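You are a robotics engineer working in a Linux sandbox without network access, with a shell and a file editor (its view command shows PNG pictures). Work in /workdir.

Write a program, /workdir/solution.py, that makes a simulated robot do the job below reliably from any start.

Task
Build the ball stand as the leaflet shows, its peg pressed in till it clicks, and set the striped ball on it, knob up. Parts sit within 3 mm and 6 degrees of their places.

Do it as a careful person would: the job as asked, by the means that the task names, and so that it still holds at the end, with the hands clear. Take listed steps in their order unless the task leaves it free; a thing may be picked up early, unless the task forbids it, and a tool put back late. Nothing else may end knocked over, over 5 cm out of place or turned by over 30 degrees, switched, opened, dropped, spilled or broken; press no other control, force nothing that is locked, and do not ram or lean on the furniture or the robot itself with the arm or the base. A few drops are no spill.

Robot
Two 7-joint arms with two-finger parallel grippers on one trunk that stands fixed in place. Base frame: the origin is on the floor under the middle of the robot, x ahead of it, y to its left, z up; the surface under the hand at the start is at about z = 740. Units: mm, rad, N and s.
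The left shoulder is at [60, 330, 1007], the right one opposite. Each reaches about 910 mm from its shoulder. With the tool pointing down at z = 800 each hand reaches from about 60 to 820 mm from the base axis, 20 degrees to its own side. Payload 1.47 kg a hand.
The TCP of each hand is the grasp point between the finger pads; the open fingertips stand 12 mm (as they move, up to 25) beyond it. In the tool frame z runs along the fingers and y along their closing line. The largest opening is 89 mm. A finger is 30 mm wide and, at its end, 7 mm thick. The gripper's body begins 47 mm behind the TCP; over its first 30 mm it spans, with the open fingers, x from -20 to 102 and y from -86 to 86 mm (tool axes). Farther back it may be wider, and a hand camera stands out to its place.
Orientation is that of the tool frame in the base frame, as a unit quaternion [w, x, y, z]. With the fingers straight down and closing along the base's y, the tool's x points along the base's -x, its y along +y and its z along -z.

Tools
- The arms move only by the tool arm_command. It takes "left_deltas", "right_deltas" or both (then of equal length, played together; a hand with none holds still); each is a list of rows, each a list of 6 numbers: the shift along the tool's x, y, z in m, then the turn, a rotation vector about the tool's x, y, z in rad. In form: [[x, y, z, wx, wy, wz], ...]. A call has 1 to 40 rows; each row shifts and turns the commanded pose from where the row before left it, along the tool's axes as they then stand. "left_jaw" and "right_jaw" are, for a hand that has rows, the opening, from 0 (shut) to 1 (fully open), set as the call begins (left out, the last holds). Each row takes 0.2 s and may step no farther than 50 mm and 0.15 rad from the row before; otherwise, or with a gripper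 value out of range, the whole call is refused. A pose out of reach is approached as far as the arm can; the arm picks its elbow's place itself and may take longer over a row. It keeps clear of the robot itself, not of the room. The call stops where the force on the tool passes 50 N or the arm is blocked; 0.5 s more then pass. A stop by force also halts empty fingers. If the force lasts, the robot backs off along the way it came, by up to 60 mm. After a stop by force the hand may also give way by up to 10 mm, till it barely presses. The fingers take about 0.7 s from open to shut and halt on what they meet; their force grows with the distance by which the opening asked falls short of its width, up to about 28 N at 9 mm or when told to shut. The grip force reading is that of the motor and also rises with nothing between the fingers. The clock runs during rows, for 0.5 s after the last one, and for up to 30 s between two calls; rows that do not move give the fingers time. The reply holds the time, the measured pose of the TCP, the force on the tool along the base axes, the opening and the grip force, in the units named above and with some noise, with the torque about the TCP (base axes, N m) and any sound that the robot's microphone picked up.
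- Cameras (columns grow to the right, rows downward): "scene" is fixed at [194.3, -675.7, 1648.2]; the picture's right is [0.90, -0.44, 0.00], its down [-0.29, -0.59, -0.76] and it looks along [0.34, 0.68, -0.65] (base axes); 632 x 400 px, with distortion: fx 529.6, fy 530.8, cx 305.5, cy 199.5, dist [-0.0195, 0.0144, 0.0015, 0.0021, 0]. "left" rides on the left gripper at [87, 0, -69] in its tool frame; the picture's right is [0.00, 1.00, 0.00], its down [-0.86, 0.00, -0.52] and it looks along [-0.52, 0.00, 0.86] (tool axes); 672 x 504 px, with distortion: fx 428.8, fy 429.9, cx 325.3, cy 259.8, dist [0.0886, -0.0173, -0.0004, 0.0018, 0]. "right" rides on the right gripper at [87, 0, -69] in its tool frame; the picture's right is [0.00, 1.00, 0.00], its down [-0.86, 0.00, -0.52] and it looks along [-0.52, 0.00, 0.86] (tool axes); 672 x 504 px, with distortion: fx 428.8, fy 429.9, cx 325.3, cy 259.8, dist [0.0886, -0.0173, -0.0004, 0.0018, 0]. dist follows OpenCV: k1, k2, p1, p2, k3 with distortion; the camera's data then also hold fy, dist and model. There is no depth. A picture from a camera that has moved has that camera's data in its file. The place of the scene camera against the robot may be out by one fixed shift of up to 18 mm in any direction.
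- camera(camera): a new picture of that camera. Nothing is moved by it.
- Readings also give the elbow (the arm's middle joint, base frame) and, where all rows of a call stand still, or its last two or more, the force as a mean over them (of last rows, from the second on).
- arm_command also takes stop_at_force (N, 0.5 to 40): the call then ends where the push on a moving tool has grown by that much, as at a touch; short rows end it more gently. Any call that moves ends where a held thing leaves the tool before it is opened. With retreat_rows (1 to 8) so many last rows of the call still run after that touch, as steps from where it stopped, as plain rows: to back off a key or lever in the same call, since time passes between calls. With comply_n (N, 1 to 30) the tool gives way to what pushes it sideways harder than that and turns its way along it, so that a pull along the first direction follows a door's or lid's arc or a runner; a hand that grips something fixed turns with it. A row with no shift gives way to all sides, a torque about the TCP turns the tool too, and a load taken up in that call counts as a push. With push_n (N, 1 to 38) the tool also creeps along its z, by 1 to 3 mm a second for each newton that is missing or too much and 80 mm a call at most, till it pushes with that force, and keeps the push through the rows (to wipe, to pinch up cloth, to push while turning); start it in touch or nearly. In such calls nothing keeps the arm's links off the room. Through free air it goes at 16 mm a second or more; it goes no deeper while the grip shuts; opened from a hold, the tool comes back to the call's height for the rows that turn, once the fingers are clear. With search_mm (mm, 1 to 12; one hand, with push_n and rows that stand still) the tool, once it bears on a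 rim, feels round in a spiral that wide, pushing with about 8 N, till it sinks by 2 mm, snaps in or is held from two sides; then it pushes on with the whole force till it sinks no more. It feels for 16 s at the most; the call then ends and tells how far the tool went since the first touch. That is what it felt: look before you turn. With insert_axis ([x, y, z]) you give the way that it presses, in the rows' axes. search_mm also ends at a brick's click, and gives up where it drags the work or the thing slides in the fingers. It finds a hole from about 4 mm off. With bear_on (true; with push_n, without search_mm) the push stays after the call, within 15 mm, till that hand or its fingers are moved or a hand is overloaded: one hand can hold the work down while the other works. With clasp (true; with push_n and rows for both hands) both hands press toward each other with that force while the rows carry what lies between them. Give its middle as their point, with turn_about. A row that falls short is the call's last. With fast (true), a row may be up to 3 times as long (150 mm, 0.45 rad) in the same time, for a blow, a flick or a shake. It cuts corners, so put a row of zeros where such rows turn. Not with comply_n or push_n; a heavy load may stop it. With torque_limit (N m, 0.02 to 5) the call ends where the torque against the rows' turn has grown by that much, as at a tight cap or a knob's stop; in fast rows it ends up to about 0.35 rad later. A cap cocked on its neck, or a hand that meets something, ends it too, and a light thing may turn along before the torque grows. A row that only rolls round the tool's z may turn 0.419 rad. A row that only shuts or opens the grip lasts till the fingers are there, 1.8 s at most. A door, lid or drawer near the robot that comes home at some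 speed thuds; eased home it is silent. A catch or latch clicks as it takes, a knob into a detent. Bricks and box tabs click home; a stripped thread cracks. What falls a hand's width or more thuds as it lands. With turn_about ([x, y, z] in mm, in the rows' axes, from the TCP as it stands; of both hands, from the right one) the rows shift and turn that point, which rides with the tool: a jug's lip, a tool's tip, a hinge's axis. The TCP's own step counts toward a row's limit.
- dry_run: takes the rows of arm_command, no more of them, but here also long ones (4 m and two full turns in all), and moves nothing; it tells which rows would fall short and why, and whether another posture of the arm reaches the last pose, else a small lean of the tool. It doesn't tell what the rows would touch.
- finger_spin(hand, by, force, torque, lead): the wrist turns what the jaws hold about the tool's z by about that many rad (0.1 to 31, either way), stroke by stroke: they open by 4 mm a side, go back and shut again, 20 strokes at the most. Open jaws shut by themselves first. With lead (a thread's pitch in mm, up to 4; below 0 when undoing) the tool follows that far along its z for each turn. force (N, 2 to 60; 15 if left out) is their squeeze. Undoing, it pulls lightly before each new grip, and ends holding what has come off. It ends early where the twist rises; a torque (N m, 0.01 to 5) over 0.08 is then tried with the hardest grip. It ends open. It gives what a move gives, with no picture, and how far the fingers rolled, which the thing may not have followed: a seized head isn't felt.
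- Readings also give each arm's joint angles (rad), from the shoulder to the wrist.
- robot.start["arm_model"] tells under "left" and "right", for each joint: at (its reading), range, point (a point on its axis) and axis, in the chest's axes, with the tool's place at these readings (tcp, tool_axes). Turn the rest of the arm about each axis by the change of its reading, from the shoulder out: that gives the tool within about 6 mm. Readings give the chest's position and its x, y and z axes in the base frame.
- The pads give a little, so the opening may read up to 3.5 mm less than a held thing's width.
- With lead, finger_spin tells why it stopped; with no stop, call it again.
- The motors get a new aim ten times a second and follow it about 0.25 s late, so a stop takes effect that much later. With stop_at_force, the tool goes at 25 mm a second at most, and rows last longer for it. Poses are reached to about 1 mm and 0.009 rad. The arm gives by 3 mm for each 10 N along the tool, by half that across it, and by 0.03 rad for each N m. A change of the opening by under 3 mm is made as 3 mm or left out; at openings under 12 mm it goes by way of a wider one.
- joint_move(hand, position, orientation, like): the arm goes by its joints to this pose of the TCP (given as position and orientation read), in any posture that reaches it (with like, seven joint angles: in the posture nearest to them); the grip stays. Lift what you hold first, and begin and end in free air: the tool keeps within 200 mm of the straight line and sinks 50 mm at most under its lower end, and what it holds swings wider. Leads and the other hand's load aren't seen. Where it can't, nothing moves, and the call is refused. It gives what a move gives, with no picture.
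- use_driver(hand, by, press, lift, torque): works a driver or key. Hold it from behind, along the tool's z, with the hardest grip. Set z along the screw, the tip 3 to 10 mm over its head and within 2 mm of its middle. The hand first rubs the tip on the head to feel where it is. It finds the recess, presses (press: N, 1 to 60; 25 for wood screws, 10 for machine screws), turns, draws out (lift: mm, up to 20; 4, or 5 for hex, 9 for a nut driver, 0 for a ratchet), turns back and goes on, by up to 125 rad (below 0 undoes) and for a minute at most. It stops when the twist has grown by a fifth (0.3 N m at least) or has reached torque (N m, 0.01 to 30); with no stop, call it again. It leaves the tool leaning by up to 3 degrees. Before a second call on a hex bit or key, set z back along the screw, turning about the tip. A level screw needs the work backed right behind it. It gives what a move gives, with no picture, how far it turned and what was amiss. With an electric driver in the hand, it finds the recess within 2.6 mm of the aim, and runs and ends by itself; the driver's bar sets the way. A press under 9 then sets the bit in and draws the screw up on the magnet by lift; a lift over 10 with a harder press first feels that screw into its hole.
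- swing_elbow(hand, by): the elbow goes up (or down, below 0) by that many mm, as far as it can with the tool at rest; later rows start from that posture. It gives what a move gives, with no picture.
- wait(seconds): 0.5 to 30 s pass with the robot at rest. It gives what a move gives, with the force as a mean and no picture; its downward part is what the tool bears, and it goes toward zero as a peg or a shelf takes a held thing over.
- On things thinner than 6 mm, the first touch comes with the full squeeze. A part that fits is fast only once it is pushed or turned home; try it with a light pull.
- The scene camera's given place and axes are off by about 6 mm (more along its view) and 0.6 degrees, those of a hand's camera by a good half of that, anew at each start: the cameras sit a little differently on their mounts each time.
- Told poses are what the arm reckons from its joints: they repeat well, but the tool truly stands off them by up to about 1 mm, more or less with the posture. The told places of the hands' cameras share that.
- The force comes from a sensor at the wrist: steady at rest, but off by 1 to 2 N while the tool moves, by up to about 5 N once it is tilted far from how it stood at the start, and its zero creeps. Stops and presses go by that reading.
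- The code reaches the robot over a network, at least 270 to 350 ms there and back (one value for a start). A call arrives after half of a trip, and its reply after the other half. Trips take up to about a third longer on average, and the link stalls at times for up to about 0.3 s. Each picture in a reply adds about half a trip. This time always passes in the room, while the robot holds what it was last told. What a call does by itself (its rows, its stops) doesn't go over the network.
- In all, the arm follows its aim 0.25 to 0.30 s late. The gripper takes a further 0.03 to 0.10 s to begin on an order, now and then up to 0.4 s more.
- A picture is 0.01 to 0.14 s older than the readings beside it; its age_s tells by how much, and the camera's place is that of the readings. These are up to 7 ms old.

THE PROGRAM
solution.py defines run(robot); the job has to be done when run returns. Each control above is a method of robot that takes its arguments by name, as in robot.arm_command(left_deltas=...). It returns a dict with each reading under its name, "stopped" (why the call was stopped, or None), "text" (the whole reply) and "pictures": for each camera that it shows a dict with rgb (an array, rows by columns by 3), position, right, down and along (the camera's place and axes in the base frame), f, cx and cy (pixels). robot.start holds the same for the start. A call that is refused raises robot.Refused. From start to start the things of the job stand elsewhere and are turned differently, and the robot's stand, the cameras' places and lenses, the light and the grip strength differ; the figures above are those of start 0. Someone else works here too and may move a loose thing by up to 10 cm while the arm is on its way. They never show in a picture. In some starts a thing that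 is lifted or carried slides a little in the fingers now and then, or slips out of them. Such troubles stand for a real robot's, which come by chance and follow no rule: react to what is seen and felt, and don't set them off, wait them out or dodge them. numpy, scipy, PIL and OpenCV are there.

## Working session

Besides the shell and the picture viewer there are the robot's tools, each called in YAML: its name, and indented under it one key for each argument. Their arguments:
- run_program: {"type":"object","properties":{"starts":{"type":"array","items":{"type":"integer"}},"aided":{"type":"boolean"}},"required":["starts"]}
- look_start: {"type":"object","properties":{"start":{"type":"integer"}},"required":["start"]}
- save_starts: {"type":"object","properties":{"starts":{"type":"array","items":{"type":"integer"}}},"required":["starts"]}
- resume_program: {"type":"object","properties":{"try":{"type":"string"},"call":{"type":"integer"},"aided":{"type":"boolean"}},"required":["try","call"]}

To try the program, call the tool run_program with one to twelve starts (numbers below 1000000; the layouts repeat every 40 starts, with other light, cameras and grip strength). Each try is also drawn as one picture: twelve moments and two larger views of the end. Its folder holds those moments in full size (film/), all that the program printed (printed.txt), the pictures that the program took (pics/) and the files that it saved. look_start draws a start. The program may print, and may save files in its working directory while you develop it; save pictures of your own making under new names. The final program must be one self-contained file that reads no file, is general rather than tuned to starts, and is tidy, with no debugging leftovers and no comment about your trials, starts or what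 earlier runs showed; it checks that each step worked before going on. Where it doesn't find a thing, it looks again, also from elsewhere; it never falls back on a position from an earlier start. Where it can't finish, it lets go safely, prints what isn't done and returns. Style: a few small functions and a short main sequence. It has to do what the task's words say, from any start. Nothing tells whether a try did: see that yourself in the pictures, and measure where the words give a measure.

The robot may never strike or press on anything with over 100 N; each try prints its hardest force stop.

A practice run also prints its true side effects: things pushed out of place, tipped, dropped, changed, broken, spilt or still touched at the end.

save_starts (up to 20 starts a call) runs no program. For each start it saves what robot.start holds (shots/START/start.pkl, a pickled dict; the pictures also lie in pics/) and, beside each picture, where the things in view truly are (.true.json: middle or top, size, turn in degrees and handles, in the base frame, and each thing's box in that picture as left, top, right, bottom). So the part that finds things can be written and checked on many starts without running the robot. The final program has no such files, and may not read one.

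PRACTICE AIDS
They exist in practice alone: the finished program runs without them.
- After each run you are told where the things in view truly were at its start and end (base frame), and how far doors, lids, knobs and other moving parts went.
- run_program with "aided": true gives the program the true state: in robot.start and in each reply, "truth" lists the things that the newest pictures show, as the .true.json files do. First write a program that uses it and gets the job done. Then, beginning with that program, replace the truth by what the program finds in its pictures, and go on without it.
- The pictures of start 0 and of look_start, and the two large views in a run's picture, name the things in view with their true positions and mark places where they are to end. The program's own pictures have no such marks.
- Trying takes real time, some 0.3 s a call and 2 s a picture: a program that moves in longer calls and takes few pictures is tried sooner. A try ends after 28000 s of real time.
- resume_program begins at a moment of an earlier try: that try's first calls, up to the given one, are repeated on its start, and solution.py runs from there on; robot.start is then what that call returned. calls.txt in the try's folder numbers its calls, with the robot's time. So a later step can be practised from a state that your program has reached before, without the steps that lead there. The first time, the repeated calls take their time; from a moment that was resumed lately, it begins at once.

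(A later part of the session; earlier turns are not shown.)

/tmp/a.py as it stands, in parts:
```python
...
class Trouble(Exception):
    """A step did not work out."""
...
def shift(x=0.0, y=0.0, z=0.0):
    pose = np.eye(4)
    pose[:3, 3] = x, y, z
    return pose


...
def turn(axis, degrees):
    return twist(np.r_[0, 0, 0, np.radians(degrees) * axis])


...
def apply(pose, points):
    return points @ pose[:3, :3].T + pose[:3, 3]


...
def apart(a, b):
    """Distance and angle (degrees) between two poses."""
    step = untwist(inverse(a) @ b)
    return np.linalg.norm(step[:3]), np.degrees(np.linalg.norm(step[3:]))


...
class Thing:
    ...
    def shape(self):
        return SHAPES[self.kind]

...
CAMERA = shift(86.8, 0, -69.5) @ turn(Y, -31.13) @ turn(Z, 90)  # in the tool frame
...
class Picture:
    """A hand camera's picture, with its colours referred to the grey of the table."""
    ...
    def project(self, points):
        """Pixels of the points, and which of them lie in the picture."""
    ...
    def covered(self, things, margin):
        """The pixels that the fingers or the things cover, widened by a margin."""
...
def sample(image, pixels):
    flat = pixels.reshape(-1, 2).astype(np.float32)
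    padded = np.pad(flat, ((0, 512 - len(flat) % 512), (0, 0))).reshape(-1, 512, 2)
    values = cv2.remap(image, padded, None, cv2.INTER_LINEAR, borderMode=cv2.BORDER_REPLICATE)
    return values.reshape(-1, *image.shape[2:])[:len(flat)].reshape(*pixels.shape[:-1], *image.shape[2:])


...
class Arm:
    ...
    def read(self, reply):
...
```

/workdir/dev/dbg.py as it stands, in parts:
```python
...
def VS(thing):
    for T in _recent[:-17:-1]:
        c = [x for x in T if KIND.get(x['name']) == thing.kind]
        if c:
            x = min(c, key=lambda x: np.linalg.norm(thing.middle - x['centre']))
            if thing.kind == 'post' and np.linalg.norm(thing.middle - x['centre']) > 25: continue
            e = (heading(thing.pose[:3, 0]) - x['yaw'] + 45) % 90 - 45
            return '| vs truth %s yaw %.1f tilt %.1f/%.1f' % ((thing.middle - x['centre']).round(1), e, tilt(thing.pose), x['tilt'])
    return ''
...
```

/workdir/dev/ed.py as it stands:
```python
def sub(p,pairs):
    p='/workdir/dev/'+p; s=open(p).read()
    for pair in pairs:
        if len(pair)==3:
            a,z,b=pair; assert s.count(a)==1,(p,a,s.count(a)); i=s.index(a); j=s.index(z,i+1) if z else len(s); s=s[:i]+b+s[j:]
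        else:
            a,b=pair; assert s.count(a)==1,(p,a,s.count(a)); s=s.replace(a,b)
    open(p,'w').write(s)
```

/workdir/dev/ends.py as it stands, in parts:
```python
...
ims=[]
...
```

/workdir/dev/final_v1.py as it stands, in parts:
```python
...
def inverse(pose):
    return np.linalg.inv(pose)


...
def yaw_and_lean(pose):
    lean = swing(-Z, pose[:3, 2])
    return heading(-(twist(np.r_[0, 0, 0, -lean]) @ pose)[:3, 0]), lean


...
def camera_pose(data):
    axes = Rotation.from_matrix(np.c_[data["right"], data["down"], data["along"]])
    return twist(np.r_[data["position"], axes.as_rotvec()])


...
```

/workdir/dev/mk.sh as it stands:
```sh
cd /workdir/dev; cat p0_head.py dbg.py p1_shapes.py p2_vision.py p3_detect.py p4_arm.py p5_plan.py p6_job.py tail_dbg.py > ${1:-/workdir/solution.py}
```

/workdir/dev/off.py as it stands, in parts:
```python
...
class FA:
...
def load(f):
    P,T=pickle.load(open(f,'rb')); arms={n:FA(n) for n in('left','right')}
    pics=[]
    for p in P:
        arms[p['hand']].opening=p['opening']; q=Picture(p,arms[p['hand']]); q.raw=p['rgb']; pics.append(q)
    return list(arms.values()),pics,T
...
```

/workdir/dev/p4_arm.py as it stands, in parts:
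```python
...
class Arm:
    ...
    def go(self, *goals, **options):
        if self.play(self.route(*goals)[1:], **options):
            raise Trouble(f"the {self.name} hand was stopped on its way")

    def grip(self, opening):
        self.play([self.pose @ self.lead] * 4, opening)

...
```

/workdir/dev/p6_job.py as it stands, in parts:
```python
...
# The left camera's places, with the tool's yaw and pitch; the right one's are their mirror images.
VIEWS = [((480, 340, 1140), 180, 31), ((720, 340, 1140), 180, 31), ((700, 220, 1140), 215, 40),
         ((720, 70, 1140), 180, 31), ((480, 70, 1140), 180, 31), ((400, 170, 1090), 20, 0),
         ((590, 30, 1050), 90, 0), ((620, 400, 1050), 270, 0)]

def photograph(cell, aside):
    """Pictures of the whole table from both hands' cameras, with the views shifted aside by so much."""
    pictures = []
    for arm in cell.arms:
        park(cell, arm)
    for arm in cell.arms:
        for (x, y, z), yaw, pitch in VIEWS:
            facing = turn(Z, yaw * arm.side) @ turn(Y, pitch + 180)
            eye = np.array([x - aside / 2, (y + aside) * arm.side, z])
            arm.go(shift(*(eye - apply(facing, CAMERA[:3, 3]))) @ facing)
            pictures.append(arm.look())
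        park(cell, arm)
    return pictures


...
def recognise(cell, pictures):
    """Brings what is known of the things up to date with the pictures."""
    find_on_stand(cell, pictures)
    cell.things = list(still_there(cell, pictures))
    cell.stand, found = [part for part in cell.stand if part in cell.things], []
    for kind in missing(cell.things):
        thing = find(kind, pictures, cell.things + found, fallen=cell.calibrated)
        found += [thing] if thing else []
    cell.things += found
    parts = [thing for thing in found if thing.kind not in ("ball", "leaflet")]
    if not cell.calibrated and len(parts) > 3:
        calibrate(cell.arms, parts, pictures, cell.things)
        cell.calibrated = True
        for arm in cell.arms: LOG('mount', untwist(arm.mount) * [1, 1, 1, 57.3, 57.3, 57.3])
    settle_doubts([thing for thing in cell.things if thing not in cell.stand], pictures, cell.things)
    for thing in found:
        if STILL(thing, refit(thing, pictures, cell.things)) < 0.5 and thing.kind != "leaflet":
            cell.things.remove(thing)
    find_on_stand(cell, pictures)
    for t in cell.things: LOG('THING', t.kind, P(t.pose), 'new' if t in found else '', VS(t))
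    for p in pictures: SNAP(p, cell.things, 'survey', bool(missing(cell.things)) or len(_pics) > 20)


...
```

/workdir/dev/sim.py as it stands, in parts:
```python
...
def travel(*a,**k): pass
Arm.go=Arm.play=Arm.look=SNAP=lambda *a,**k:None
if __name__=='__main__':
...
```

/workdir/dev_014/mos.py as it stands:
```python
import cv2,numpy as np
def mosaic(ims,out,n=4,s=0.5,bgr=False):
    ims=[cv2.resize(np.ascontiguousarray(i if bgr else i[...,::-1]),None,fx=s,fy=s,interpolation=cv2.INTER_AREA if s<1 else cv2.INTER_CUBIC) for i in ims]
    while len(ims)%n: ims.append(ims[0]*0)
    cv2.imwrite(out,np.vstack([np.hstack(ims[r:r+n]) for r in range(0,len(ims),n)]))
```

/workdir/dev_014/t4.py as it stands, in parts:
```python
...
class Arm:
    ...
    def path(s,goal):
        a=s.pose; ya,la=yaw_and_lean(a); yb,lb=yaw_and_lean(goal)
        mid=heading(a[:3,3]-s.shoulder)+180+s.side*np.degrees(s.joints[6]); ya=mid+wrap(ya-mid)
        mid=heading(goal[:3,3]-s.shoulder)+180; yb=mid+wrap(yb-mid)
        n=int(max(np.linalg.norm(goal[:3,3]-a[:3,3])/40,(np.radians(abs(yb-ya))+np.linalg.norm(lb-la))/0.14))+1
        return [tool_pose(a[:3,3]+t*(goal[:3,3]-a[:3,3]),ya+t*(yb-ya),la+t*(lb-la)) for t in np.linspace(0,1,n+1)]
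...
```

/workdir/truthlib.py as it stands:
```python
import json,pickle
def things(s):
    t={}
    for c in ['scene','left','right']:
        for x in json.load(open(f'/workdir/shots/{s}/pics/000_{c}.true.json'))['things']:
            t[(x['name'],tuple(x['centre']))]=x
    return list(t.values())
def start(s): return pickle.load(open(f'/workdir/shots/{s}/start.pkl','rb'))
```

View /workdir/v/m.png

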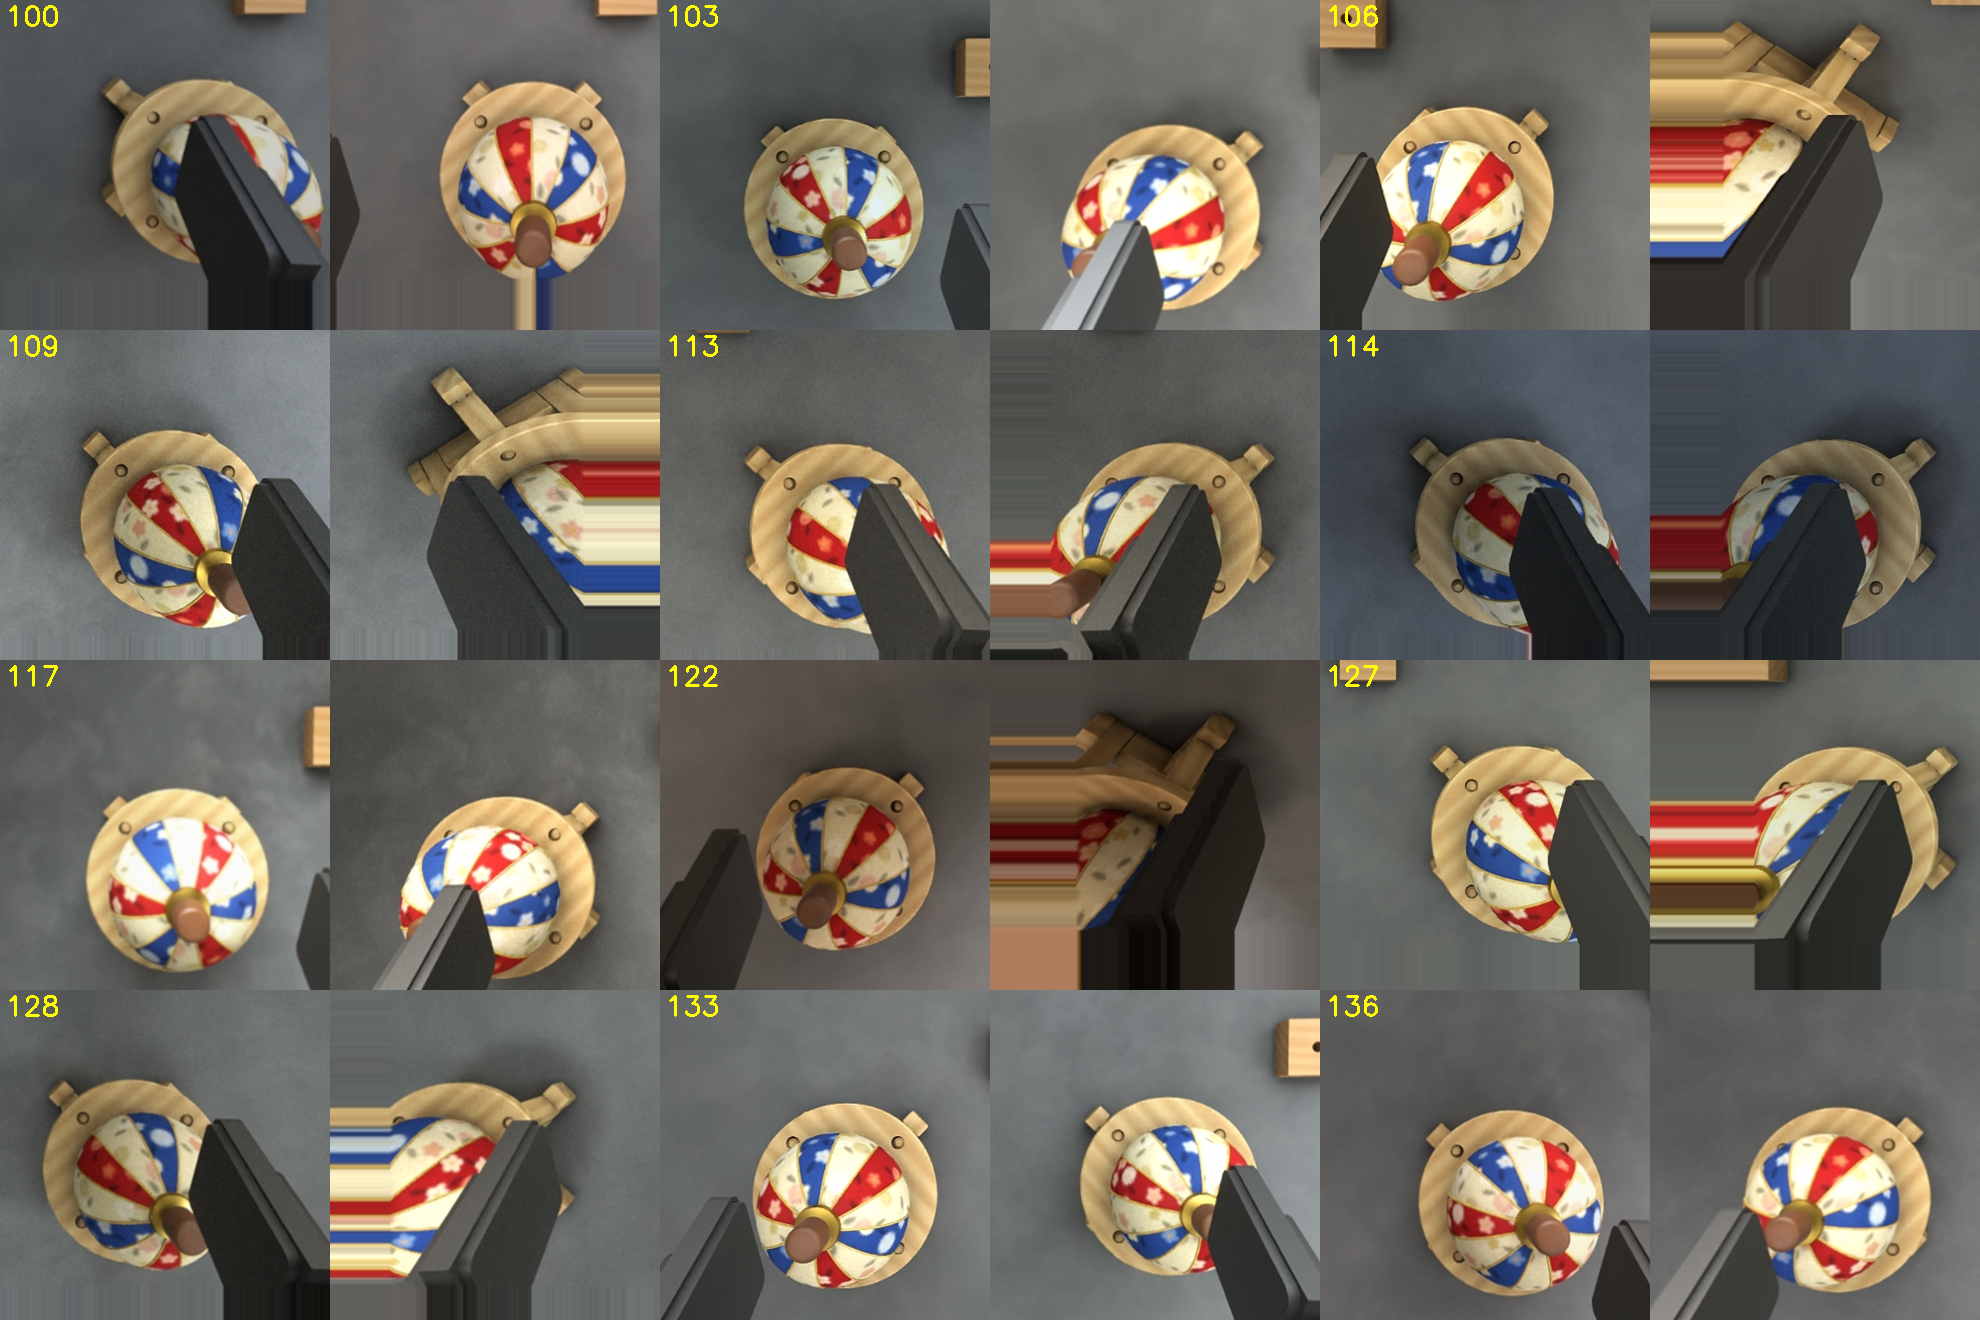

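```bash
cd /workdir/dev; cat > t_cov.py <<'E'
exec(open('/workdir/dev/off.py').read())
import re
exec(re.search(r'VIEWS = .*?\]\n\n',open('/workdir/dev/p6_job.py').read(),re.S).group(0))
def cov(views,z):
    G=np.stack(np.meshgrid(np.arange(300,921,40.),np.arange(0,501,25.),indexing='ij'),-1); P=np.dstack([G,np.full(G.shape[:2],z)]); n=0
    for side in (1,-1):
        for (x,y,h),yaw,pitch in views:
            facing=turn(Z,yaw*side)@turn(Y,pitch+180); eye=np.array([x,y*side,h]); T=shift(*(eye-apply(facing,CAMERA[:3,3])))@facing; C=T@CAMERA
            p=Picture(dict(position=C[:3,3],right=C[:3,0],down=C[:3,1],along=C[:3,2],f=429,cx=330,cy=256,rgb=np.random.rand(504,672,3)*10+100),FA('l'))
            px,seen=p.project(P); n=n+(seen&(sample(p.covered([],8),px)==0))
    return n
print('y    ',' '.join('%3d'%y for y in range(0,501,25)))
for name,views in (('now',VIEWS),('new',VIEWS+[((400,205,1140),180,31)])):
  for z in (750,915):
    print(name,z)
    for x,row in zip(range(300,921,40),cov(views,z)):
        if x<(921 if z==750 and name=='now' else 600): print('x',x,' '.join('%3d'%v for v in row))
E
python t_cov.py
```

```text
y       0  25  50  75 100 125 150 175 200 225 250 275 300 325 350 375 400 425 450 475 500
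now 750
x 300   4   3   4   3   1   1   1   1   2   2   2   2   2   2   3   2   2   1   1   1   0
x 340   2   2   4   3   2   2   3   3   3   3   2   2   2   3   4   2   2   1   1   0   0
x 380   2   2   4   4   4   4   4   4   5   4   4   4   4   3   3   2   2   2   1   1   0
x 420   2   2   4   4   5   5   6   6   6   6   5   5   4   4   4   3   2   2   3   3   2
x 460   4   4   6   6   6   6   6   6   6   6   5   5   5   5   5   5   3   3   3   3   3
x 500   8   8   9   9   8   8   7   7   8   8   7   6   6   6   6   6   5   5   4   4   4
x 540   8   8  10   9   8   8   7   7   9   9   7   6   6   6   7   6   5   5   5   4   3
x 580   8   8  10   9   8   8   8   8   9   9   7   7   7   7   7   6   5   5   5   4   4
x 620   8   8  11  10  10  10   9   9  10   9   7   7   8   8   8   6   5   5   4   4   3
x 660   8   9  12  11  11  11  10  10  10  10   8   8   8   8   8   6   5   5   5   4   4
x 700   8   8  11  11  11  11  10  10  10  10   8   8   8   8   8   6   5   5   5   4   4
x 740   6   6   8   7   7   8   7   7   7   7   6   6   6   6   6   5   4   4   4   4   3
x 780   6   6   8   5   6   7   7   7   7   7   6   6   5   5   5   4   3   3   3   3   4
x 820   6   6   5   4   5   6   7   7   7   7   6   6   6   6   5   4   3   3   3   3   3
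x 860   6   4   5   4   5   5   5   6   6   7   6   6   6   5   5   4   3   3   3   3   3
x 900   6   4   6   5   5   5   6   6   6   5   4   4   4   5   5   4   4   4   3   3   2
now 915
x 300   0   0   0   0   0   0   0   0   0   0   0   0   0   0   0   0   0   0   0   0   0
x 340   0   0   0   0   0   0   0   0   0   0   0   0   0   0   0   0   0   0   0   0   0
x 380   2   1   1   1   2   1   1   1   0   0   1   2   1   1   1   1   1   0   0   0   1
x 420   2   1   1   2   2   2   2   2   3   3   1   2   2   2   1   1   1   0   0   1   1
x 460   2   2   2   3   3   2   3   4   4   3   2   2   2   2   2   1   1   1   1   1   1
x 500   2   2   3   4   4   3   2   3   3   3   4   3   3   2   2   2   2   1   1   1   1
x 540   2   2   3   4   4   3   3   5   5   4   3   2   3   2   2   2   2   2   1   1   1
x 580   2   2   3   4   4   2   3   5   5   5   4   3   3   4   2   2   1   1   1   2   1
new 750
x 300   4   4   5   5   2   2   2   2   3   3   3   3   3   3   4   2   2   2   2   2   1
x 340   4   4   6   5   3   3   4   4   4   4   3   3   3   4   5   3   3   2   2   1   1
x 380   4   4   6   6   5   5   5   5   6   5   5   5   5   4   4   3   3   3   2   2   1
x 420   4   4   6   6   6   6   7   7   7   7   6   6   5   5   5   4   3   3   4   4   3
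x 460   6   6   8   8   7   7   7   7   7   7   6   6   6   6   6   6   4   4   4   4   4
x 500  10  10  11  11   9   9   8   8   9   9   8   7   7   7   7   7   6   6   5   5   5
x 540  10  10  12  11   9   9   8   8  10  10   8   7   7   7   8   7   6   6   6   5   4
x 580  10  10  12  11   9   9   9   9  10  10   8   8   8   8   8   7   6   6   6   5   5
new 915
x 300   0   0   0   0   0   1   1   1   1   1   1   1   0   0   0   1   0   0   0   0   0
x 340   0   0   1   1   0   1   1   1   1   1   1   1   0   0   1   1   0   0   0   0   0
x 380   2   1   2   2   3   2   2   2   1   1   2   3   2   2   2   2   1   0   0   0   1
x 420   2   1   2   3   3   3   3   3   4   4   2   3   3   3   2   2   1   0   0   1   1
x 460   2   2   3   4   4   3   4   5   5   4   3   3   3   3   3   2   1   1   1   1   1
x 500   2   2   4   5   5   4   3   4   4   4   5   4   4   3   3   3   2   1   1   1   1
x 540   2   2   3   4   4   3   3   5   5   4   3   2   3   2   2   2   2   2   1   1   1
x 580   2   2   3   4   4   2   3   5   5   5   4   3   3   4   2   2   1   1   1   2   1
```

```bash
cd /workdir/dev; python - <<'E'
s=open('t_cov.py').read()
s=s.replace("(('now',VIEWS),('new',VIEWS+[((400,205,1140),180,31)]))","(('one',VIEWS+[((420,205,1140),180,20)]),('two',VIEWS+[((420,110,1140),180,20),((420,270,1140),180,20)]))").replace("else 600","else 500")
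exec(s)
E
```

```text
y       0  25  50  75 100 125 150 175 200 225 250 275 300 325 350 375 400 425 450 475 500
one 750
x 300   6   5   6   5   3   2   2   2   3   3   3   3   3   3   4   3   3   2   2   2   1
x 340   4   4   6   5   3   3   4   4   4   4   3   3   3   4   5   3   3   2   2   1   1
x 380   4   4   6   6   5   5   5   5   6   5   5   5   5   4   4   3   3   3   2   2   1
x 420   4   4   6   6   6   6   7   7   7   7   6   6   5   5   5   4   3   3   4   4   2
x 460   6   6   8   8   7   7   7   7   7   7   6   6   6   6   6   6   4   4   4   4   3
one 915
x 300   0   1   1   0   0   1   1   1   1   1   1   1   0   0   0   1   0   0   0   0   0
x 340   0   1   1   1   1   1   1   1   1   1   1   1   1   1   1   1   0   0   0   0   0
x 380   2   2   2   2   3   2   2   2   1   1   2   3   2   2   2   2   1   0   0   0   1
x 420   2   1   2   3   3   3   3   3   4   4   2   3   3   3   2   1   1   0   0   1   1
x 460   2   2   3   4   4   3   4   5   5   4   3   3   3   3   3   1   1   1   1   1   1
two 750
x 300   8   7   7   6   4   4   4   4   4   4   4   4   4   4   5   4   4   2   2   2   1
x 340   6   6   7   6   5   5   6   6   5   5   4   4   4   5   6   4   4   2   2   1   1
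x 380   6   6   7   7   7   7   7   7   7   6   6   6   6   5   5   4   4   3   2   2   1
x 420   6   5   7   7   8   8   9   9   8   8   7   7   6   6   6   5   4   3   4   4   3
x 460   8   7   9   9   9   9   9   9   8   8   7   7   7   7   7   7   4   4   4   4   4
two 915
x 300   0   1   2   2   2   1   1   1   1   1   1   2   1   1   1   0   0   1   1   0   0
x 340   2   2   2   1   2   2   2   2   2   2   2   2   1   1   1   1   1   1   0   0   0
x 380   4   3   3   2   4   3   3   3   2   2   3   4   2   2   2   2   2   1   0   0   1
x 420   4   3   3   3   4   4   4   4   5   5   3   4   3   3   2   2   2   1   0   1   1
x 460   4   4   4   4   4   4   5   6   6   5   4   3   3   3   3   2   2   2   1   1   1
```

```bash
cd /workdir/dev; python - <<'E'
from ed import sub
sub('p6_job.py',[
('VIEWS = [','\n\n\ndef photograph','''VIEWS = [((420, 270, 1140), 180, 20), ((480, 340, 1140), 180, 31), ((720, 340, 1140), 180, 31),
         ((700, 220, 1140), 215, 40), ((720, 70, 1140), 180, 31), ((480, 70, 1140), 180, 31),
         ((420, 110, 1140), 180, 20), ((400, 170, 1090), 20, 0), ((590, 30, 1050), 90, 0), ((620, 400, 1050), 270, 0)]'''),
])
E
sed -i 's/len(_pics) > 20/len(_pics) > 24/' p6_job.py; sed -i 's/_recent\[:-17:-1\]/_recent[:-21:-1]/' dbg.py; sed -i 's/\[-16:\]/[-20:]/' ends.py
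cd /workdir/runs/024_start100; ls pics/*.png | sed -n 26,42p | tr '\n' ' '; python - <<'E'
import json,glob,numpy as np,sys
sys.path.insert(0,'/workdir/dev'); sys.path.insert(0,'/workdir')
import final_v1 as S, cv2
np.set_printoptions(suppress=True,precision=1)
fs=sorted(glob.glob('pics/*.png'))[31:38]; ims=[]
for f in fs:
    j=json.load(open(f[:-4]+'.json')); T=S.camera_pose(j)@S.inverse(S.CAMERA); y,l=S.yaw_and_lean(T); print(f,T[:3,3],round(y,1),np.degrees(l)); ims.append(cv2.imread(f))
cv2.imwrite('/workdir/v/m.png',np.hstack(ims[-4:-1]))
E
```

```text
pics/078_left.png pics/085_left.png pics/087_left.png pics/090_left.png pics/093_left.png pics/096_left.png pics/099_left.png pics/105_left.png pics/112_right.png pics/114_right.png pics/118_right.png pics/120_right.png pics/123_right.png pics/125_right.png pics/138_left.png pics/140_left.png pics/143_left.png pics/099_left.png [351.8 -41.5 791. ] 135.0 [-0.1  0.   0. ]
pics/105_left.png [351.9 -40.9 849.1] 135.1 [-0.1  0.   0. ]
pics/112_right.png [462.7 -71.7 820.4] -152.5 [ 23.1 -44.2   0. ]
pics/114_right.png [486.7 -59.8 796.9] -152.5 [ 23.1 -44.1   0. ]
pics/118_right.png [517.7 -43.8 769.5] -152.5 [ 23.1 -44.1   0. ]
pics/120_right.png [517.7 -43.8 769.6] -152.5 [ 23.1 -44.1   0. ]
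pics/123_right.png [451.8 -50.8 826.4] -143.0 [-4.  -5.6  0. ]
```

View /workdir/v/m.png

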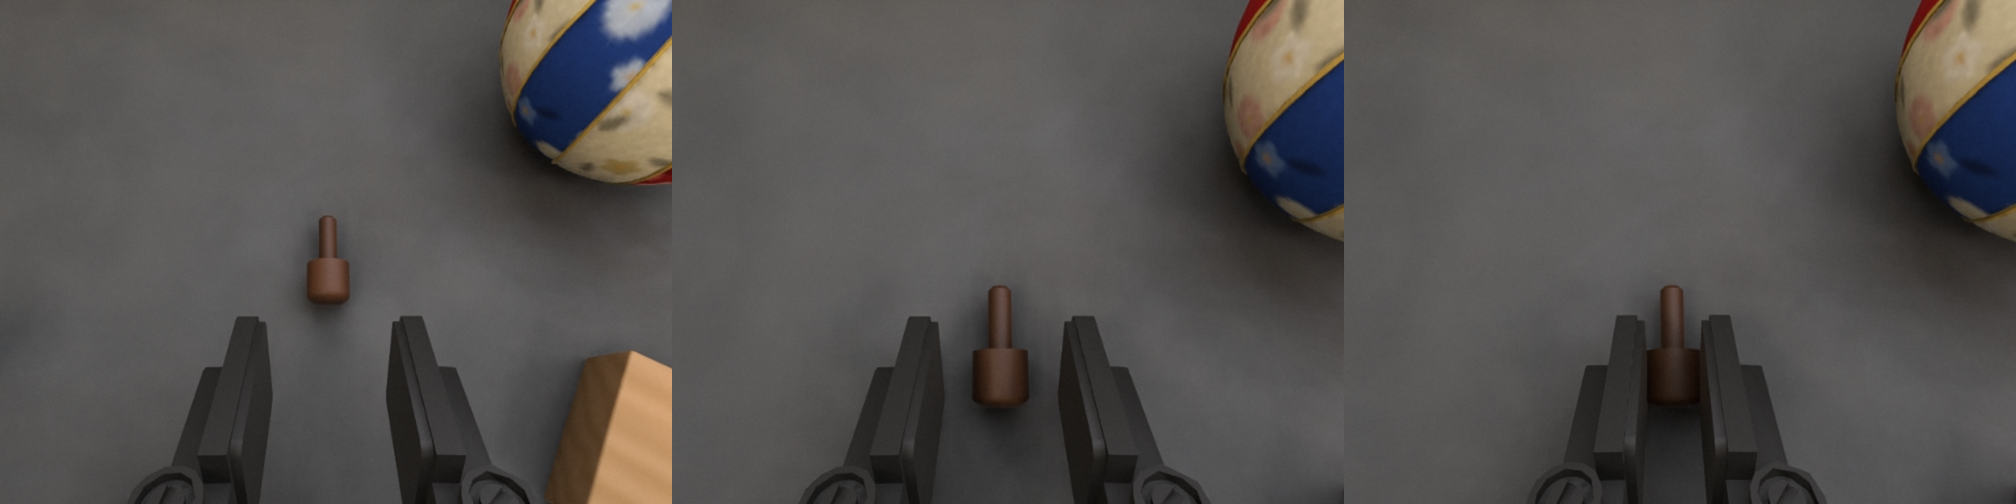

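```bash
cd /workdir/runs; python - <<'E'
import re,glob,numpy as np
n=0
for f in sorted(glob.glob('01[6-9]*/log.txt')+glob.glob('02*/log.txt')):
    last=''
    for l in open(f):
        if 'MOVE' in l: last=l.strip()[:130]
        m=re.search(r'call .*err \[(.*?)\]',l)
        if m and 'stopped' not in l:
            e=np.array(m.group(1).split(),float); n+=1
            if np.linalg.norm(e[:3])>12 or np.linalg.norm(e[3:])>3: print(f[:12],l.strip()[:260],'\n      ',last)
print(n)
E
python - <<'E'
import json,glob,numpy as np,sys
sys.path.insert(0,'/workdir/dev')
import final_v1 as S
np.set_printoptions(suppress=True,precision=1)
for f in sorted(glob.glob('/workdir/runs/024_start100/pics/*.png'))[37:39]+sorted(glob.glob('/workdir/runs/024_start100/pics/*.png'))[55:72]:
    j=json.load(open(f[:-4]+'.json')); T=S.camera_pose(j)@S.inverse(S.CAMERA); y,l=S.yaw_and_lean(T); print(f[-14:],T[:3,3],round(y,1),np.degrees(l))
E
```

```text
11582
/123_right.png [451.8 -50.8 826.4] -143.0 [-4.  -5.6  0. ]
/125_right.png [450.4 -52.8 826.2] -143.0 [-4.3 -5.   0. ]
s/180_left.png [463.3 -72.8 822.4] -151.6 [ 23.5 -43.7   0. ]
s/182_left.png [486.6 -59.2 799.8] -151.6 [ 23.5 -43.7   0. ]
s/185_left.png [516.9 -42.9 769.8] -151.6 [ 23.5 -43.7   0. ]
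s/187_left.png [516.9 -42.9 769.9] -151.6 [ 23.5 -43.7   0. ]
s/191_left.png [365.3 -85.8 839.7] 45.2 [ 28.1 -28.1   0. ]
s/193_left.png [363.8 -85.8 815.4] 45.0 [ 28.6 -28.    0. ]
s/199_left.png [ 327.3 -122.4  853.4] 45.2 [ 28.7 -28.    0. ]
s/204_left.png [380.8 -69.2 865.6] 59.7 [-0.2 -0.2  0. ]
s/210_left.png [383.  -72.4 862.8] 59.8 [-0.4 -0.7  0. ]
s/215_left.png [435.1  72.1 896.4] 143.1 [-0.3 -0.3  0. ]
s/217_left.png [434.5  72.1 861.2] 143.1 [-0.3 -0.3  0. ]
s/221_left.png [435.   72.4 815.2] 142.5 [-0.3 -0.3  0. ]
s/223_left.png [435.   72.4 815.2] 142.5 [-0.3 -0.3  0. ]
s/226_left.png [418.9 -33.  874.2] -135.9 [ 0.1 -0.7  0. ]
s/228_left.png [418.4 -33.1 851.2] -135.5 [ 0.1 -0.6  0. ]
s/236_left.png [417.8 -31.8 897.6] -135.5 [ 0.1 -1.   0. ]
s/241_left.png [519.7 201.1 897.7] -178.6 [ 0.4 -9.7  0. ]
```

```bash
cd /workdir/dev; python - <<'E'
from ed import sub
sub('p4_arm.py',[
('''    def grip(self, opening):''','''    def approach(self, goal, force):
        """Goes to a pose close to things, stopping at a touch, and makes sure that it got there."""
        self.go(goal, stop_at_force=force)
        distance, degrees = apart(self.pose, goal)
        if distance > 12 or degrees > 3.5:
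            raise Trouble(f"the {self.name} arm fell short of its goal")

    def grip(self, opening):'''),
])
import re
p='/workdir/dev/p6_job.py'; s=open(p).read()
s,n=re.subn(r'arm\.go\((.*), stop_at_force=(\d+)\)',r'arm.approach(\1, \2)',s); print(n); open(p,'w').write(s)
E
grep -n "approach" p6_job.py; sed -i 's/Arm.go=Arm.play=/Arm.go=Arm.approach=Arm.play=/' sim.py; sh mk.sh
```

```text
5
308:            arm.approach(backed(thing.pose @ grasp.pose, distance), 8)
375:        arm.approach(tool(target.entry + 10), 15)
378:            arm.approach(tool(target.entry + height, nudge), 15)
440:    arm.approach(tool(yaw, 20), 15)
482:        arm.approach(poses[0], 8)
```

run_program:
  starts: [140,167,141,145,149,151,155,158,161,170,176,179]
  aided: true

```text
start 140: the program ran to its end; ended at 666 s after 310 calls; force stops 0; side effects: none; picture: runs/025_start140/film.png
truly, at the start (base frame, mm): lower rail middle [592.0, 87.0, 752.0], turned -151.0 degrees; cross rail middle [675.0, 358.0, 752.0], turned -57.0 degrees; slotted post middle [435.0, 71.0, 782.0], turned -37.0 degrees; slotted post middle [559.0, 239.0, 782.0], turned -101.0 degrees; slotted post middle [685.0, 184.0, 782.0], turned -97.0 degrees; slotted post middle [547.0, 201.0, 782.0], turned 1.0 degrees; top ring middle [777.0, -188.0, 745.0], turned -41.0 degrees; striped ball middle [643.0, -99.0, 801.0], turned -163.0 degrees; locking peg middle [538.0, -33.0, 748.0], turned -152.0 degrees; peg block middle [525.0, -155.0, 752.0], turned -90.0 degrees; cork ring middle [575.0, -315.0, 747.0], turned -90.0 degrees; leaflet middle [892.0, 237.0, 873.0], turned -97.0 degrees
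truly, at the end (base frame, mm): lower rail middle [381.0, -71.0, 752.0], turned 44.0 degrees; cross rail middle [381.0, -71.0, 752.0], turned -46.0 degrees; slotted post middle [420.0, -33.0, 782.0], turned -136.0 degrees; slotted post middle [419.0, -110.0, 782.0], turned 134.0 degrees; slotted post middle [343.0, -32.0, 782.0], turned -45.0 degrees; top ring middle [381.0, -70.0, 819.0], turned -46.0 degrees; striped ball middle [381.0, -70.0, 869.0], turned -148.0 degrees; peg block middle [525.0, -155.0, 752.0], turned -90.0 degrees
The stand is built and the ball sits on it.

start 167: the program ran to its end; ended at 1008 s after 417 calls; force stops 0; side effects: none; picture: runs/025_start167/film.png
truly, at the start (base frame, mm): lower rail middle [603.0, 57.0, 752.0], turned -10.0 degrees; cross rail middle [470.0, 363.0, 752.0], turned 40.0 degrees; slotted post middle [545.0, 182.0, 782.0], turned -30.0 degrees; slotted post middle [573.0, 353.0, 782.0], turned -108.0 degrees; slotted post middle [559.0, 224.0, 782.0], turned -71.0 degrees; slotted post middle [626.0, 271.0, 782.0], turned -28.0 degrees; top ring middle [737.0, -161.0, 745.0], turned 108.0 degrees; striped ball middle [449.0, 80.0, 801.0], turned -103.0 degrees; locking peg middle [594.0, 123.0, 748.0], turned -163.0 degrees; peg block middle [525.0, -55.0, 752.0], turned -90.0 degrees; cork ring middle [575.0, -215.0, 747.0], turned -90.0 degrees
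truly, at the end (base frame, mm): lower rail middle [382.0, -175.0, 752.0], turned -135.0 degrees; cross rail middle [382.0, -175.0, 752.0], turned -45.0 degrees; slotted post middle [421.0, -213.0, 782.0], turned -45.0 degrees; slotted post middle [344.0, -214.0, 782.0], turned -135.0 degrees; slotted post middle [420.0, -137.0, 782.0], turned -135.0 degrees; top ring middle [383.0, -175.0, 819.0], turned 45.0 degrees; cork ring middle [575.0, -215.0, 747.0], turned -90.0 degrees
Setback: the post slipped out of the fingers.
The stand is built and the ball sits on it.

start 141: the program ran to its end; ended at 842 s after 348 calls; force stops 0; side effects: none; picture: runs/025_start141/film.png
truly, at the start (base frame, mm): lower rail middle [524.0, -28.0, 752.0], turned 116.0 degrees; cross rail middle [707.0, 220.0, 752.0], turned 83.0 degrees; slotted post middle [467.0, 201.0, 782.0], turned 28.0 degrees; slotted post middle [597.0, 277.0, 782.0], turned -88.0 degrees; slotted post middle [564.0, 135.0, 782.0], turned -91.0 degrees; slotted post middle [566.0, 211.0, 782.0], turned -12.0 degrees; top ring middle [742.0, -125.0, 745.0], turned 51.0 degrees; striped ball middle [545.0, -360.0, 809.0], turned -99.0 degrees; locking peg middle [383.0, -44.0, 748.0], turned -152.0 degrees; peg block middle [525.0, -155.0, 752.0], turned -90.0 degrees; cork ring middle [545.0, -360.0, 747.0], turned -99.0 degrees
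truly, at the end (base frame, mm): lower rail middle [535.0, -2.0, 752.0], turned -141.0 degrees; cross rail middle [535.0, -2.0, 752.0], turned 129.0 degrees; slotted post middle [501.0, 40.0, 782.0], turned -51.0 degrees; slotted post middle [577.0, 32.0, 782.0], turned 39.0 degrees; slotted post middle [493.0, -37.0, 782.0], turned 39.0 degrees; top ring middle [536.0, -2.0, 819.0], turned 39.0 degrees; striped ball middle [535.0, -2.0, 869.0], turned -54.0 degrees; locking peg middle [535.0, -2.0, 762.0], turned -143.0 degrees; cork ring middle [545.0, -360.0, 747.0], turned -99.0 degrees; peg block middle [525.0, -155.0, 752.0], turned -90.0 degrees
Setback: the lower rail slipped out of the fingers.
The stand is built and the ball sits on it.

start 145: the program ran to its end; ended at 726 s after 309 calls; force stops 0; side effects: none; picture: runs/025_start145/film.png
truly, at the start (base frame, mm): lower rail middle [443.0, -27.0, 752.0], turned 95.0 degrees; cross rail middle [419.0, 222.0, 752.0], turned -175.0 degrees; slotted post middle [592.0, 66.0, 782.0], turned 39.0 degrees; slotted post middle [590.0, 128.0, 782.0], turned -77.0 degrees; slotted post middle [702.0, 189.0, 782.0], turned -129.0 degrees; slotted post middle [540.0, 284.0, 782.0], turned 9.0 degrees; top ring middle [769.0, -82.0, 745.0], turned 54.0 degrees; striped ball middle [576.0, -28.0, 801.0], turned -73.0 degrees; locking peg middle [469.0, 134.0, 748.0], turned 139.0 degrees; peg block middle [525.0, -155.0, 752.0], turned -90.0 degrees; cork ring middle [575.0, -315.0, 747.0], turned -90.0 degrees
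truly, at the end (base frame, mm): lower rail middle [380.0, 1.0, 752.0], turned 136.0 degrees; cross rail middle [380.0, 1.0, 752.0], turned -134.0 degrees; slotted post middle [341.0, 38.0, 782.0], turned -44.0 degrees; slotted post middle [418.0, 40.0, 782.0], turned -134.0 degrees; slotted post middle [343.0, -39.0, 782.0], turned -134.0 degrees; top ring middle [380.0, 1.0, 819.0], turned -44.0 degrees; striped ball middle [380.0, 1.0, 869.0], turned -58.0 degrees; peg block middle [525.0, -155.0, 752.0], turned -90.0 degrees
The stand is built and the ball sits on it.

start 149: the program ran to its end; ended at 781 s after 342 calls; force stops 0; side effects: none; picture: runs/025_start149/film.png
truly, at the start (base frame, mm): lower rail middle [701.0, -49.0, 752.0], turned 171.0 degrees; cross rail middle [444.0, 83.0, 752.0], turned 31.0 degrees; slotted post middle [524.0, 184.0, 782.0], turned -29.0 degrees; slotted post middle [547.0, 242.0, 782.0], turned -52.0 degrees; slotted post middle [542.0, 109.0, 782.0], turned -78.0 degrees; slotted post middle [598.0, 175.0, 782.0], turned 3.0 degrees; top ring middle [733.0, -186.0, 745.0], turned 108.0 degrees; striped ball middle [388.0, -259.0, 801.0], turned 86.0 degrees; locking peg middle [647.0, 37.0, 748.0], turned 10.0 degrees; peg block middle [525.0, -155.0, 752.0], turned -90.0 degrees; cork ring middle [575.0, -315.0, 747.0], turned -90.0 degrees
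truly, at the end (base frame, mm): lower rail middle [384.0, 251.0, 752.0], turned -136.0 degrees; cross rail middle [384.0, 251.0, 752.0], turned 134.0 degrees; slotted post middle [344.0, 214.0, 782.0], turned 44.0 degrees; slotted post middle [422.0, 288.0, 782.0], turned 44.0 degrees; slotted post middle [346.0, 290.0, 782.0], turned -46.0 degrees; slotted post middle [421.0, 212.0, 782.0], turned -46.0 degrees; top ring middle [384.0, 251.0, 819.0], turned 133.0 degrees; striped ball middle [384.0, 252.0, 869.0], turned 56.0 degrees; cork ring middle [575.0, -315.0, 747.0], turned -90.0 degrees; peg block middle [525.0, -155.0, 752.0], turned -90.0 degrees
The stand is built and the ball sits on it.

start 151: the program ran to its end; ended at 1980 s after 774 calls; force stops 0; side effects: none; picture: runs/025_start151/film.png
truly, at the start (base frame, mm): lower rail middle [628.0, -2.0, 752.0], turned 168.0 degrees; cross rail middle [686.0, 105.0, 752.0], turned -163.0 degrees; slotted post middle [543.0, 163.0, 782.0], turned -34.0 degrees; slotted post middle [682.0, 190.0, 782.0], turned -119.0 degrees; slotted post middle [502.0, 135.0, 782.0], turned -94.0 degrees; slotted post middle [616.0, 254.0, 782.0], turned -4.0 degrees; top ring middle [755.0, -142.0, 745.0], turned 80.0 degrees; striped ball middle [677.0, -320.0, 781.0], turned -137.0 degrees; locking peg middle [492.0, 0.0, 748.0], turned 66.0 degrees; peg block middle [525.0, -155.0, 752.0], turned -90.0 degrees; cork ring middle [575.0, -315.0, 747.0], turned -90.0 degrees; leaflet middle [907.0, 225.0, 873.0], turned -93.0 degrees
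truly, at the end (base frame, mm): lower rail middle [382.0, 239.0, 752.0], turned -134.0 degrees; cross rail middle [382.0, 239.0, 752.0], turned 135.0 degrees; slotted post middle [420.0, 278.0, 782.0], turned 45.0 degrees; slotted post middle [345.0, 200.0, 782.0], turned 46.0 degrees; top ring middle [382.0, 240.0, 819.0], turned 135.0 degrees; striped ball middle [588.0, 159.0, 781.0], turned 92.0 degrees; locking peg middle [382.0, 239.0, 762.0], turned 12.0 degrees; cork ring middle [575.0, -315.0, 747.0], turned -90.0 degrees; peg block middle [525.0, -155.0, 752.0], turned -90.0 degrees
Setback: the cross rail slipped out of the fingers.
Setback: the cross rail is not where it should be.
Setback: the cross rail slipped out of the fingers.
Setback: the peg is not where it should be.
Setback: the ball has slid in the fingers.
Setback: the ball slipped out of the fingers.
Setback: the ball slipped out of the fingers.
Setback: the ball is not where it should be.
Setback: the fingers did not get round the ball.
Not done: ball

start 155: the program ran to its end; ended at 761 s after 310 calls; force stops 0; side effects: none; picture: runs/025_start155/film.png
truly, at the start (base frame, mm): lower rail middle [533.0, 55.0, 752.0], turned -64.0 degrees; cross rail middle [551.0, 369.0, 752.0], turned 29.0 degrees; slotted post middle [612.0, 121.0, 782.0], turned 29.0 degrees; slotted post middle [522.0, 205.0, 782.0], turned -73.0 degrees; slotted post middle [669.0, 158.0, 782.0], turned -75.0 degrees; slotted post middle [633.0, 223.0, 782.0], turned 0.0 degrees; top ring middle [760.0, -94.0, 745.0], turned -93.0 degrees; striped ball middle [586.0, -123.0, 785.0], turned -81.0 degrees; locking peg middle [450.0, -176.0, 748.0], turned 112.0 degrees;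 peg block middle [525.0, -155.0, 752.0], turned -90.0 degrees; cork ring middle [575.0, -315.0, 747.0], turned -90.0 degrees; leaflet middle [851.0, 236.0, 873.0], turned -89.0 degrees
truly, at the end (base frame, mm): lower rail middle [451.0, 8.0, 752.0], turned 45.0 degrees; cross rail middle [451.0, 8.0, 752.0], turned -46.0 degrees; slotted post middle [489.0, 46.0, 782.0], turned 45.0 degrees; slotted post middle [489.0, -31.0, 782.0], turned -45.0 degrees; top ring middle [452.0, 8.0, 819.0], turned -46.0 degrees; striped ball middle [452.0, 9.0, 869.0], turned 154.0 degrees; locking peg middle [451.0, 8.0, 762.0], turned 43.0 degrees; cork ring middle [575.0, -315.0, 747.0], turned -90.0 degrees; peg block middle [525.0, -155.0, 752.0], turned -90.0 degrees
The stand is built and the ball sits on it.

start 158: the program ran to its end; ended at 920 s after 384 calls; force stops 0; side effects: none; picture: runs/025_start158/film.png
truly, at the start (base frame, mm): lower rail middle [594.0, 45.0, 752.0], turned -16.0 degrees; cross rail middle [597.0, 348.0, 752.0], turned -25.0 degrees; slotted post middle [447.0, 119.0, 782.0], turned 34.0 degrees; slotted post middle [555.0, 154.0, 782.0], turned -72.0 degrees; slotted post middle [700.0, 147.0, 782.0], turned -123.0 degrees; slotted post middle [603.0, 140.0, 782.0], turned -23.0 degrees; top ring middle [733.0, -85.0, 745.0], turned -107.0 degrees; striped ball middle [683.0, -79.0, 811.0], turned 18.0 degrees; locking peg middle [445.0, -213.0, 748.0], turned 149.0 degrees; peg block middle [525.0, -155.0, 752.0], turned -90.0 degrees; cork ring middle [575.0, -315.0, 747.0], turned -90.0 degrees
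truly, at the end (base frame, mm): lower rail middle [382.0, -32.0, 752.0], turned -44.0 degrees; cross rail middle [382.0, -32.0, 752.0], turned -134.0 degrees; slotted post middle [343.0, 5.0, 782.0], turned -44.0 degrees; slotted post middle [419.0, 7.0, 782.0], turned -134.0 degrees; slotted post middle [421.0, -70.0, 782.0], turned -44.0 degrees; top ring middle [382.0, -32.0, 819.0], turned -43.0 degrees; striped ball middle [382.0, -32.0, 869.0], turned 3.0 degrees; peg block middle [525.0, -155.0, 752.0], turned -90.0 degrees
Setback: the cross rail is not where it should be.
The stand is built and the ball sits on it.

start 161: the program ran to its end; ended at 1011 s after 418 calls; force stops 0; side effects: none; picture: runs/025_start161/film.png
truly, at the start (base frame, mm): lower rail middle [498.0, -101.0, 752.0], turned -79.0 degrees; cross rail middle [514.0, 159.0, 752.0], turned 43.0 degrees; slotted post middle [643.0, 142.0, 782.0], turned 17.0 degrees; slotted post middle [747.0, 172.0, 782.0], turned -118.0 degrees; slotted post middle [616.0, 98.0, 782.0], turned -55.0 degrees; slotted post middle [588.0, 296.0, 782.0], turned -33.0 degrees; top ring middle [837.0, -160.0, 745.0], turned -119.0 degrees; striped ball middle [684.0, -5.0, 801.0], turned 112.0 degrees; locking peg middle [701.0, 146.0, 748.0], turned 72.0 degrees; peg block middle [575.0, -105.0, 752.0], turned -90.0 degrees; cork ring middle [625.0, -265.0, 747.0], turned -90.0 degrees
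truly, at the end (base frame, mm): lower rail middle [399.0, -41.0, 752.0], turned -45.0 degrees; cross rail middle [399.0, -41.0, 752.0], turned 45.0 degrees; slotted post middle [361.0, -80.0, 782.0], turned -135.0 degrees; slotted post middle [437.0, -3.0, 782.0], turned -135.0 degrees; slotted post middle [438.0, -79.0, 782.0], turned -45.0 degrees; slotted post middle [361.0, -3.0, 782.0], turned -45.0 degrees; top ring middle [399.0, -41.0, 819.0], turned -135.0 degrees
Setback: the peg slipped out of the fingers.
The stand is built and the ball sits on it.

start 170: the program ran to its end; ended at 849 s after 356 calls; force stops 0; side effects: none; picture: runs/025_start170/film.png
truly, at the start (base frame, mm): lower rail middle [520.0, 206.0, 752.0], turned -28.0 degrees; cross rail middle [548.0, 69.0, 752.0], turned -83.0 degrees; slotted post middle [717.0, 172.0, 782.0], turned 15.0 degrees; slotted post middle [504.0, 306.0, 782.0], turned -81.0 degrees; slotted post middle [629.0, 124.0, 782.0], turned -120.0 degrees; slotted post middle [678.0, 257.0, 782.0], turned 3.0 degrees; top ring middle [802.0, -61.0, 745.0], turned -1.0 degrees; striped ball middle [707.0, -135.0, 801.0], turned -162.0 degrees; locking peg middle [466.0, -8.0, 748.0], turned -6.0 degrees; peg block middle [575.0, -105.0, 752.0], turned -90.0 degrees
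truly, at the end (base frame, mm): lower rail middle [383.0, 130.0, 752.0], turned 44.0 degrees; cross rail middle [383.0, 130.0, 752.0], turned -46.0 degrees; slotted post middle [344.0, 92.0, 782.0], turned 44.0 degrees; slotted post middle [345.0, 168.0, 782.0], turned -46.0 degrees; slotted post middle [421.0, 168.0, 782.0], turned -136.0 degrees; slotted post middle [420.0, 91.0, 782.0], turned -45.0 degrees; top ring middle [383.0, 129.0, 819.0], turned 44.0 degrees; striped ball middle [383.0, 129.0, 869.0], turned -176.0 degrees
The stand is built and the ball sits on it.

start 176: the program did not end by itself; ended at 217 s after 92 calls; force stops 0; side effects: none; picture: runs/025_start176/film.png
truly, at the start (base frame, mm): lower rail middle [572.0, -17.0, 752.0], turned 146.0 degrees; cross rail middle [645.0, 96.0, 752.0], turned 161.0 degrees; slotted post middle [656.0, 160.0, 782.0], turned -31.0 degrees; slotted post middle [651.0, 217.0, 782.0], turned -93.0 degrees; slotted post middle [740.0, 193.0, 782.0], turned -99.0 degrees; slotted post middle [609.0, 227.0, 782.0], turned 38.0 degrees; top ring middle [873.0, -186.0, 745.0], turned 0.0 degrees; striped ball middle [741.0, -166.0, 801.0], turned 17.0 degrees; locking peg middle [542.0, -104.0, 748.0], turned -147.0 degrees; peg block middle [625.0, -155.0, 752.0], turned -90.0 degrees
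truly, at the end (base frame, mm): lower rail middle [572.0, -17.0, 752.0], turned 146.0 degrees; cross rail middle [645.0, 96.0, 752.0], turned 161.0 degrees; slotted post middle [656.0, 160.0, 782.0], turned -31.0 degrees; slotted post middle [651.0, 217.0, 782.0], turned -93.0 degrees; slotted post middle [740.0, 193.0, 782.0], turned -99.0 degrees; slotted post middle [609.0, 227.0, 782.0], turned 38.0 degrees; top ring middle [873.0, -186.0, 745.0], turned 0.0 degrees; striped ball middle [741.0, -166.0, 801.0], turned 17.0 degrees; locking peg middle [542.0, -104.0, 748.0], turned -147.0 degrees; cork ring middle [675.0, -315.0, 747.0], turned -90.0 degrees

start 179: the program ran to its end; ended at 682 s after 310 calls; force stops 0; side effects: none; picture: runs/025_start179/film.png
truly, at the start (base frame, mm): lower rail middle [521.0, 136.0, 752.0], turned -179.0 degrees; cross rail middle [633.0, -39.0, 752.0], turned 89.0 degrees; slotted post middle [593.0, 69.0, 782.0], turned -28.0 degrees; slotted post middle [579.0, 225.0, 782.0], turned -70.0 degrees; slotted post middle [523.0, 181.0, 782.0], turned -110.0 degrees; slotted post middle [620.0, 189.0, 782.0], turned 4.0 degrees; top ring middle [799.0, -233.0, 745.0], turned 127.0 degrees; striped ball middle [401.0, -293.0, 801.0], turned 99.0 degrees; locking peg middle [487.0, 58.0, 748.0], turned -180.0 degrees; peg block middle [525.0, -155.0, 752.0], turned -90.0 degrees; cork ring middle [575.0, -315.0, 747.0], turned -90.0 degrees; leaflet middle [877.0, 277.0, 873.0], turned -84.0 degrees
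truly, at the end (base frame, mm): lower rail middle [380.0, -62.0, 752.0], turned 44.0 degrees; cross rail middle [380.0, -62.0, 752.0], turned -46.0 degrees; slotted post middle [342.0, -100.0, 782.0], turned -135.0 degrees; slotted post middle [342.0, -23.0, 782.0], turned -45.0 degrees; slotted post middle [418.0, -101.0, 782.0], turned 135.0 degrees; slotted post middle [419.0, -24.0, 782.0], turned 44.0 degrees; top ring middle [381.0, -61.0, 819.0], turned 134.0 degrees; striped ball middle [381.0, -61.0, 869.0], turned 113.0 degrees; peg block middle [525.0, -155.0, 752.0], turned -90.0 degrees
The stand is built and the ball sits on it.
```

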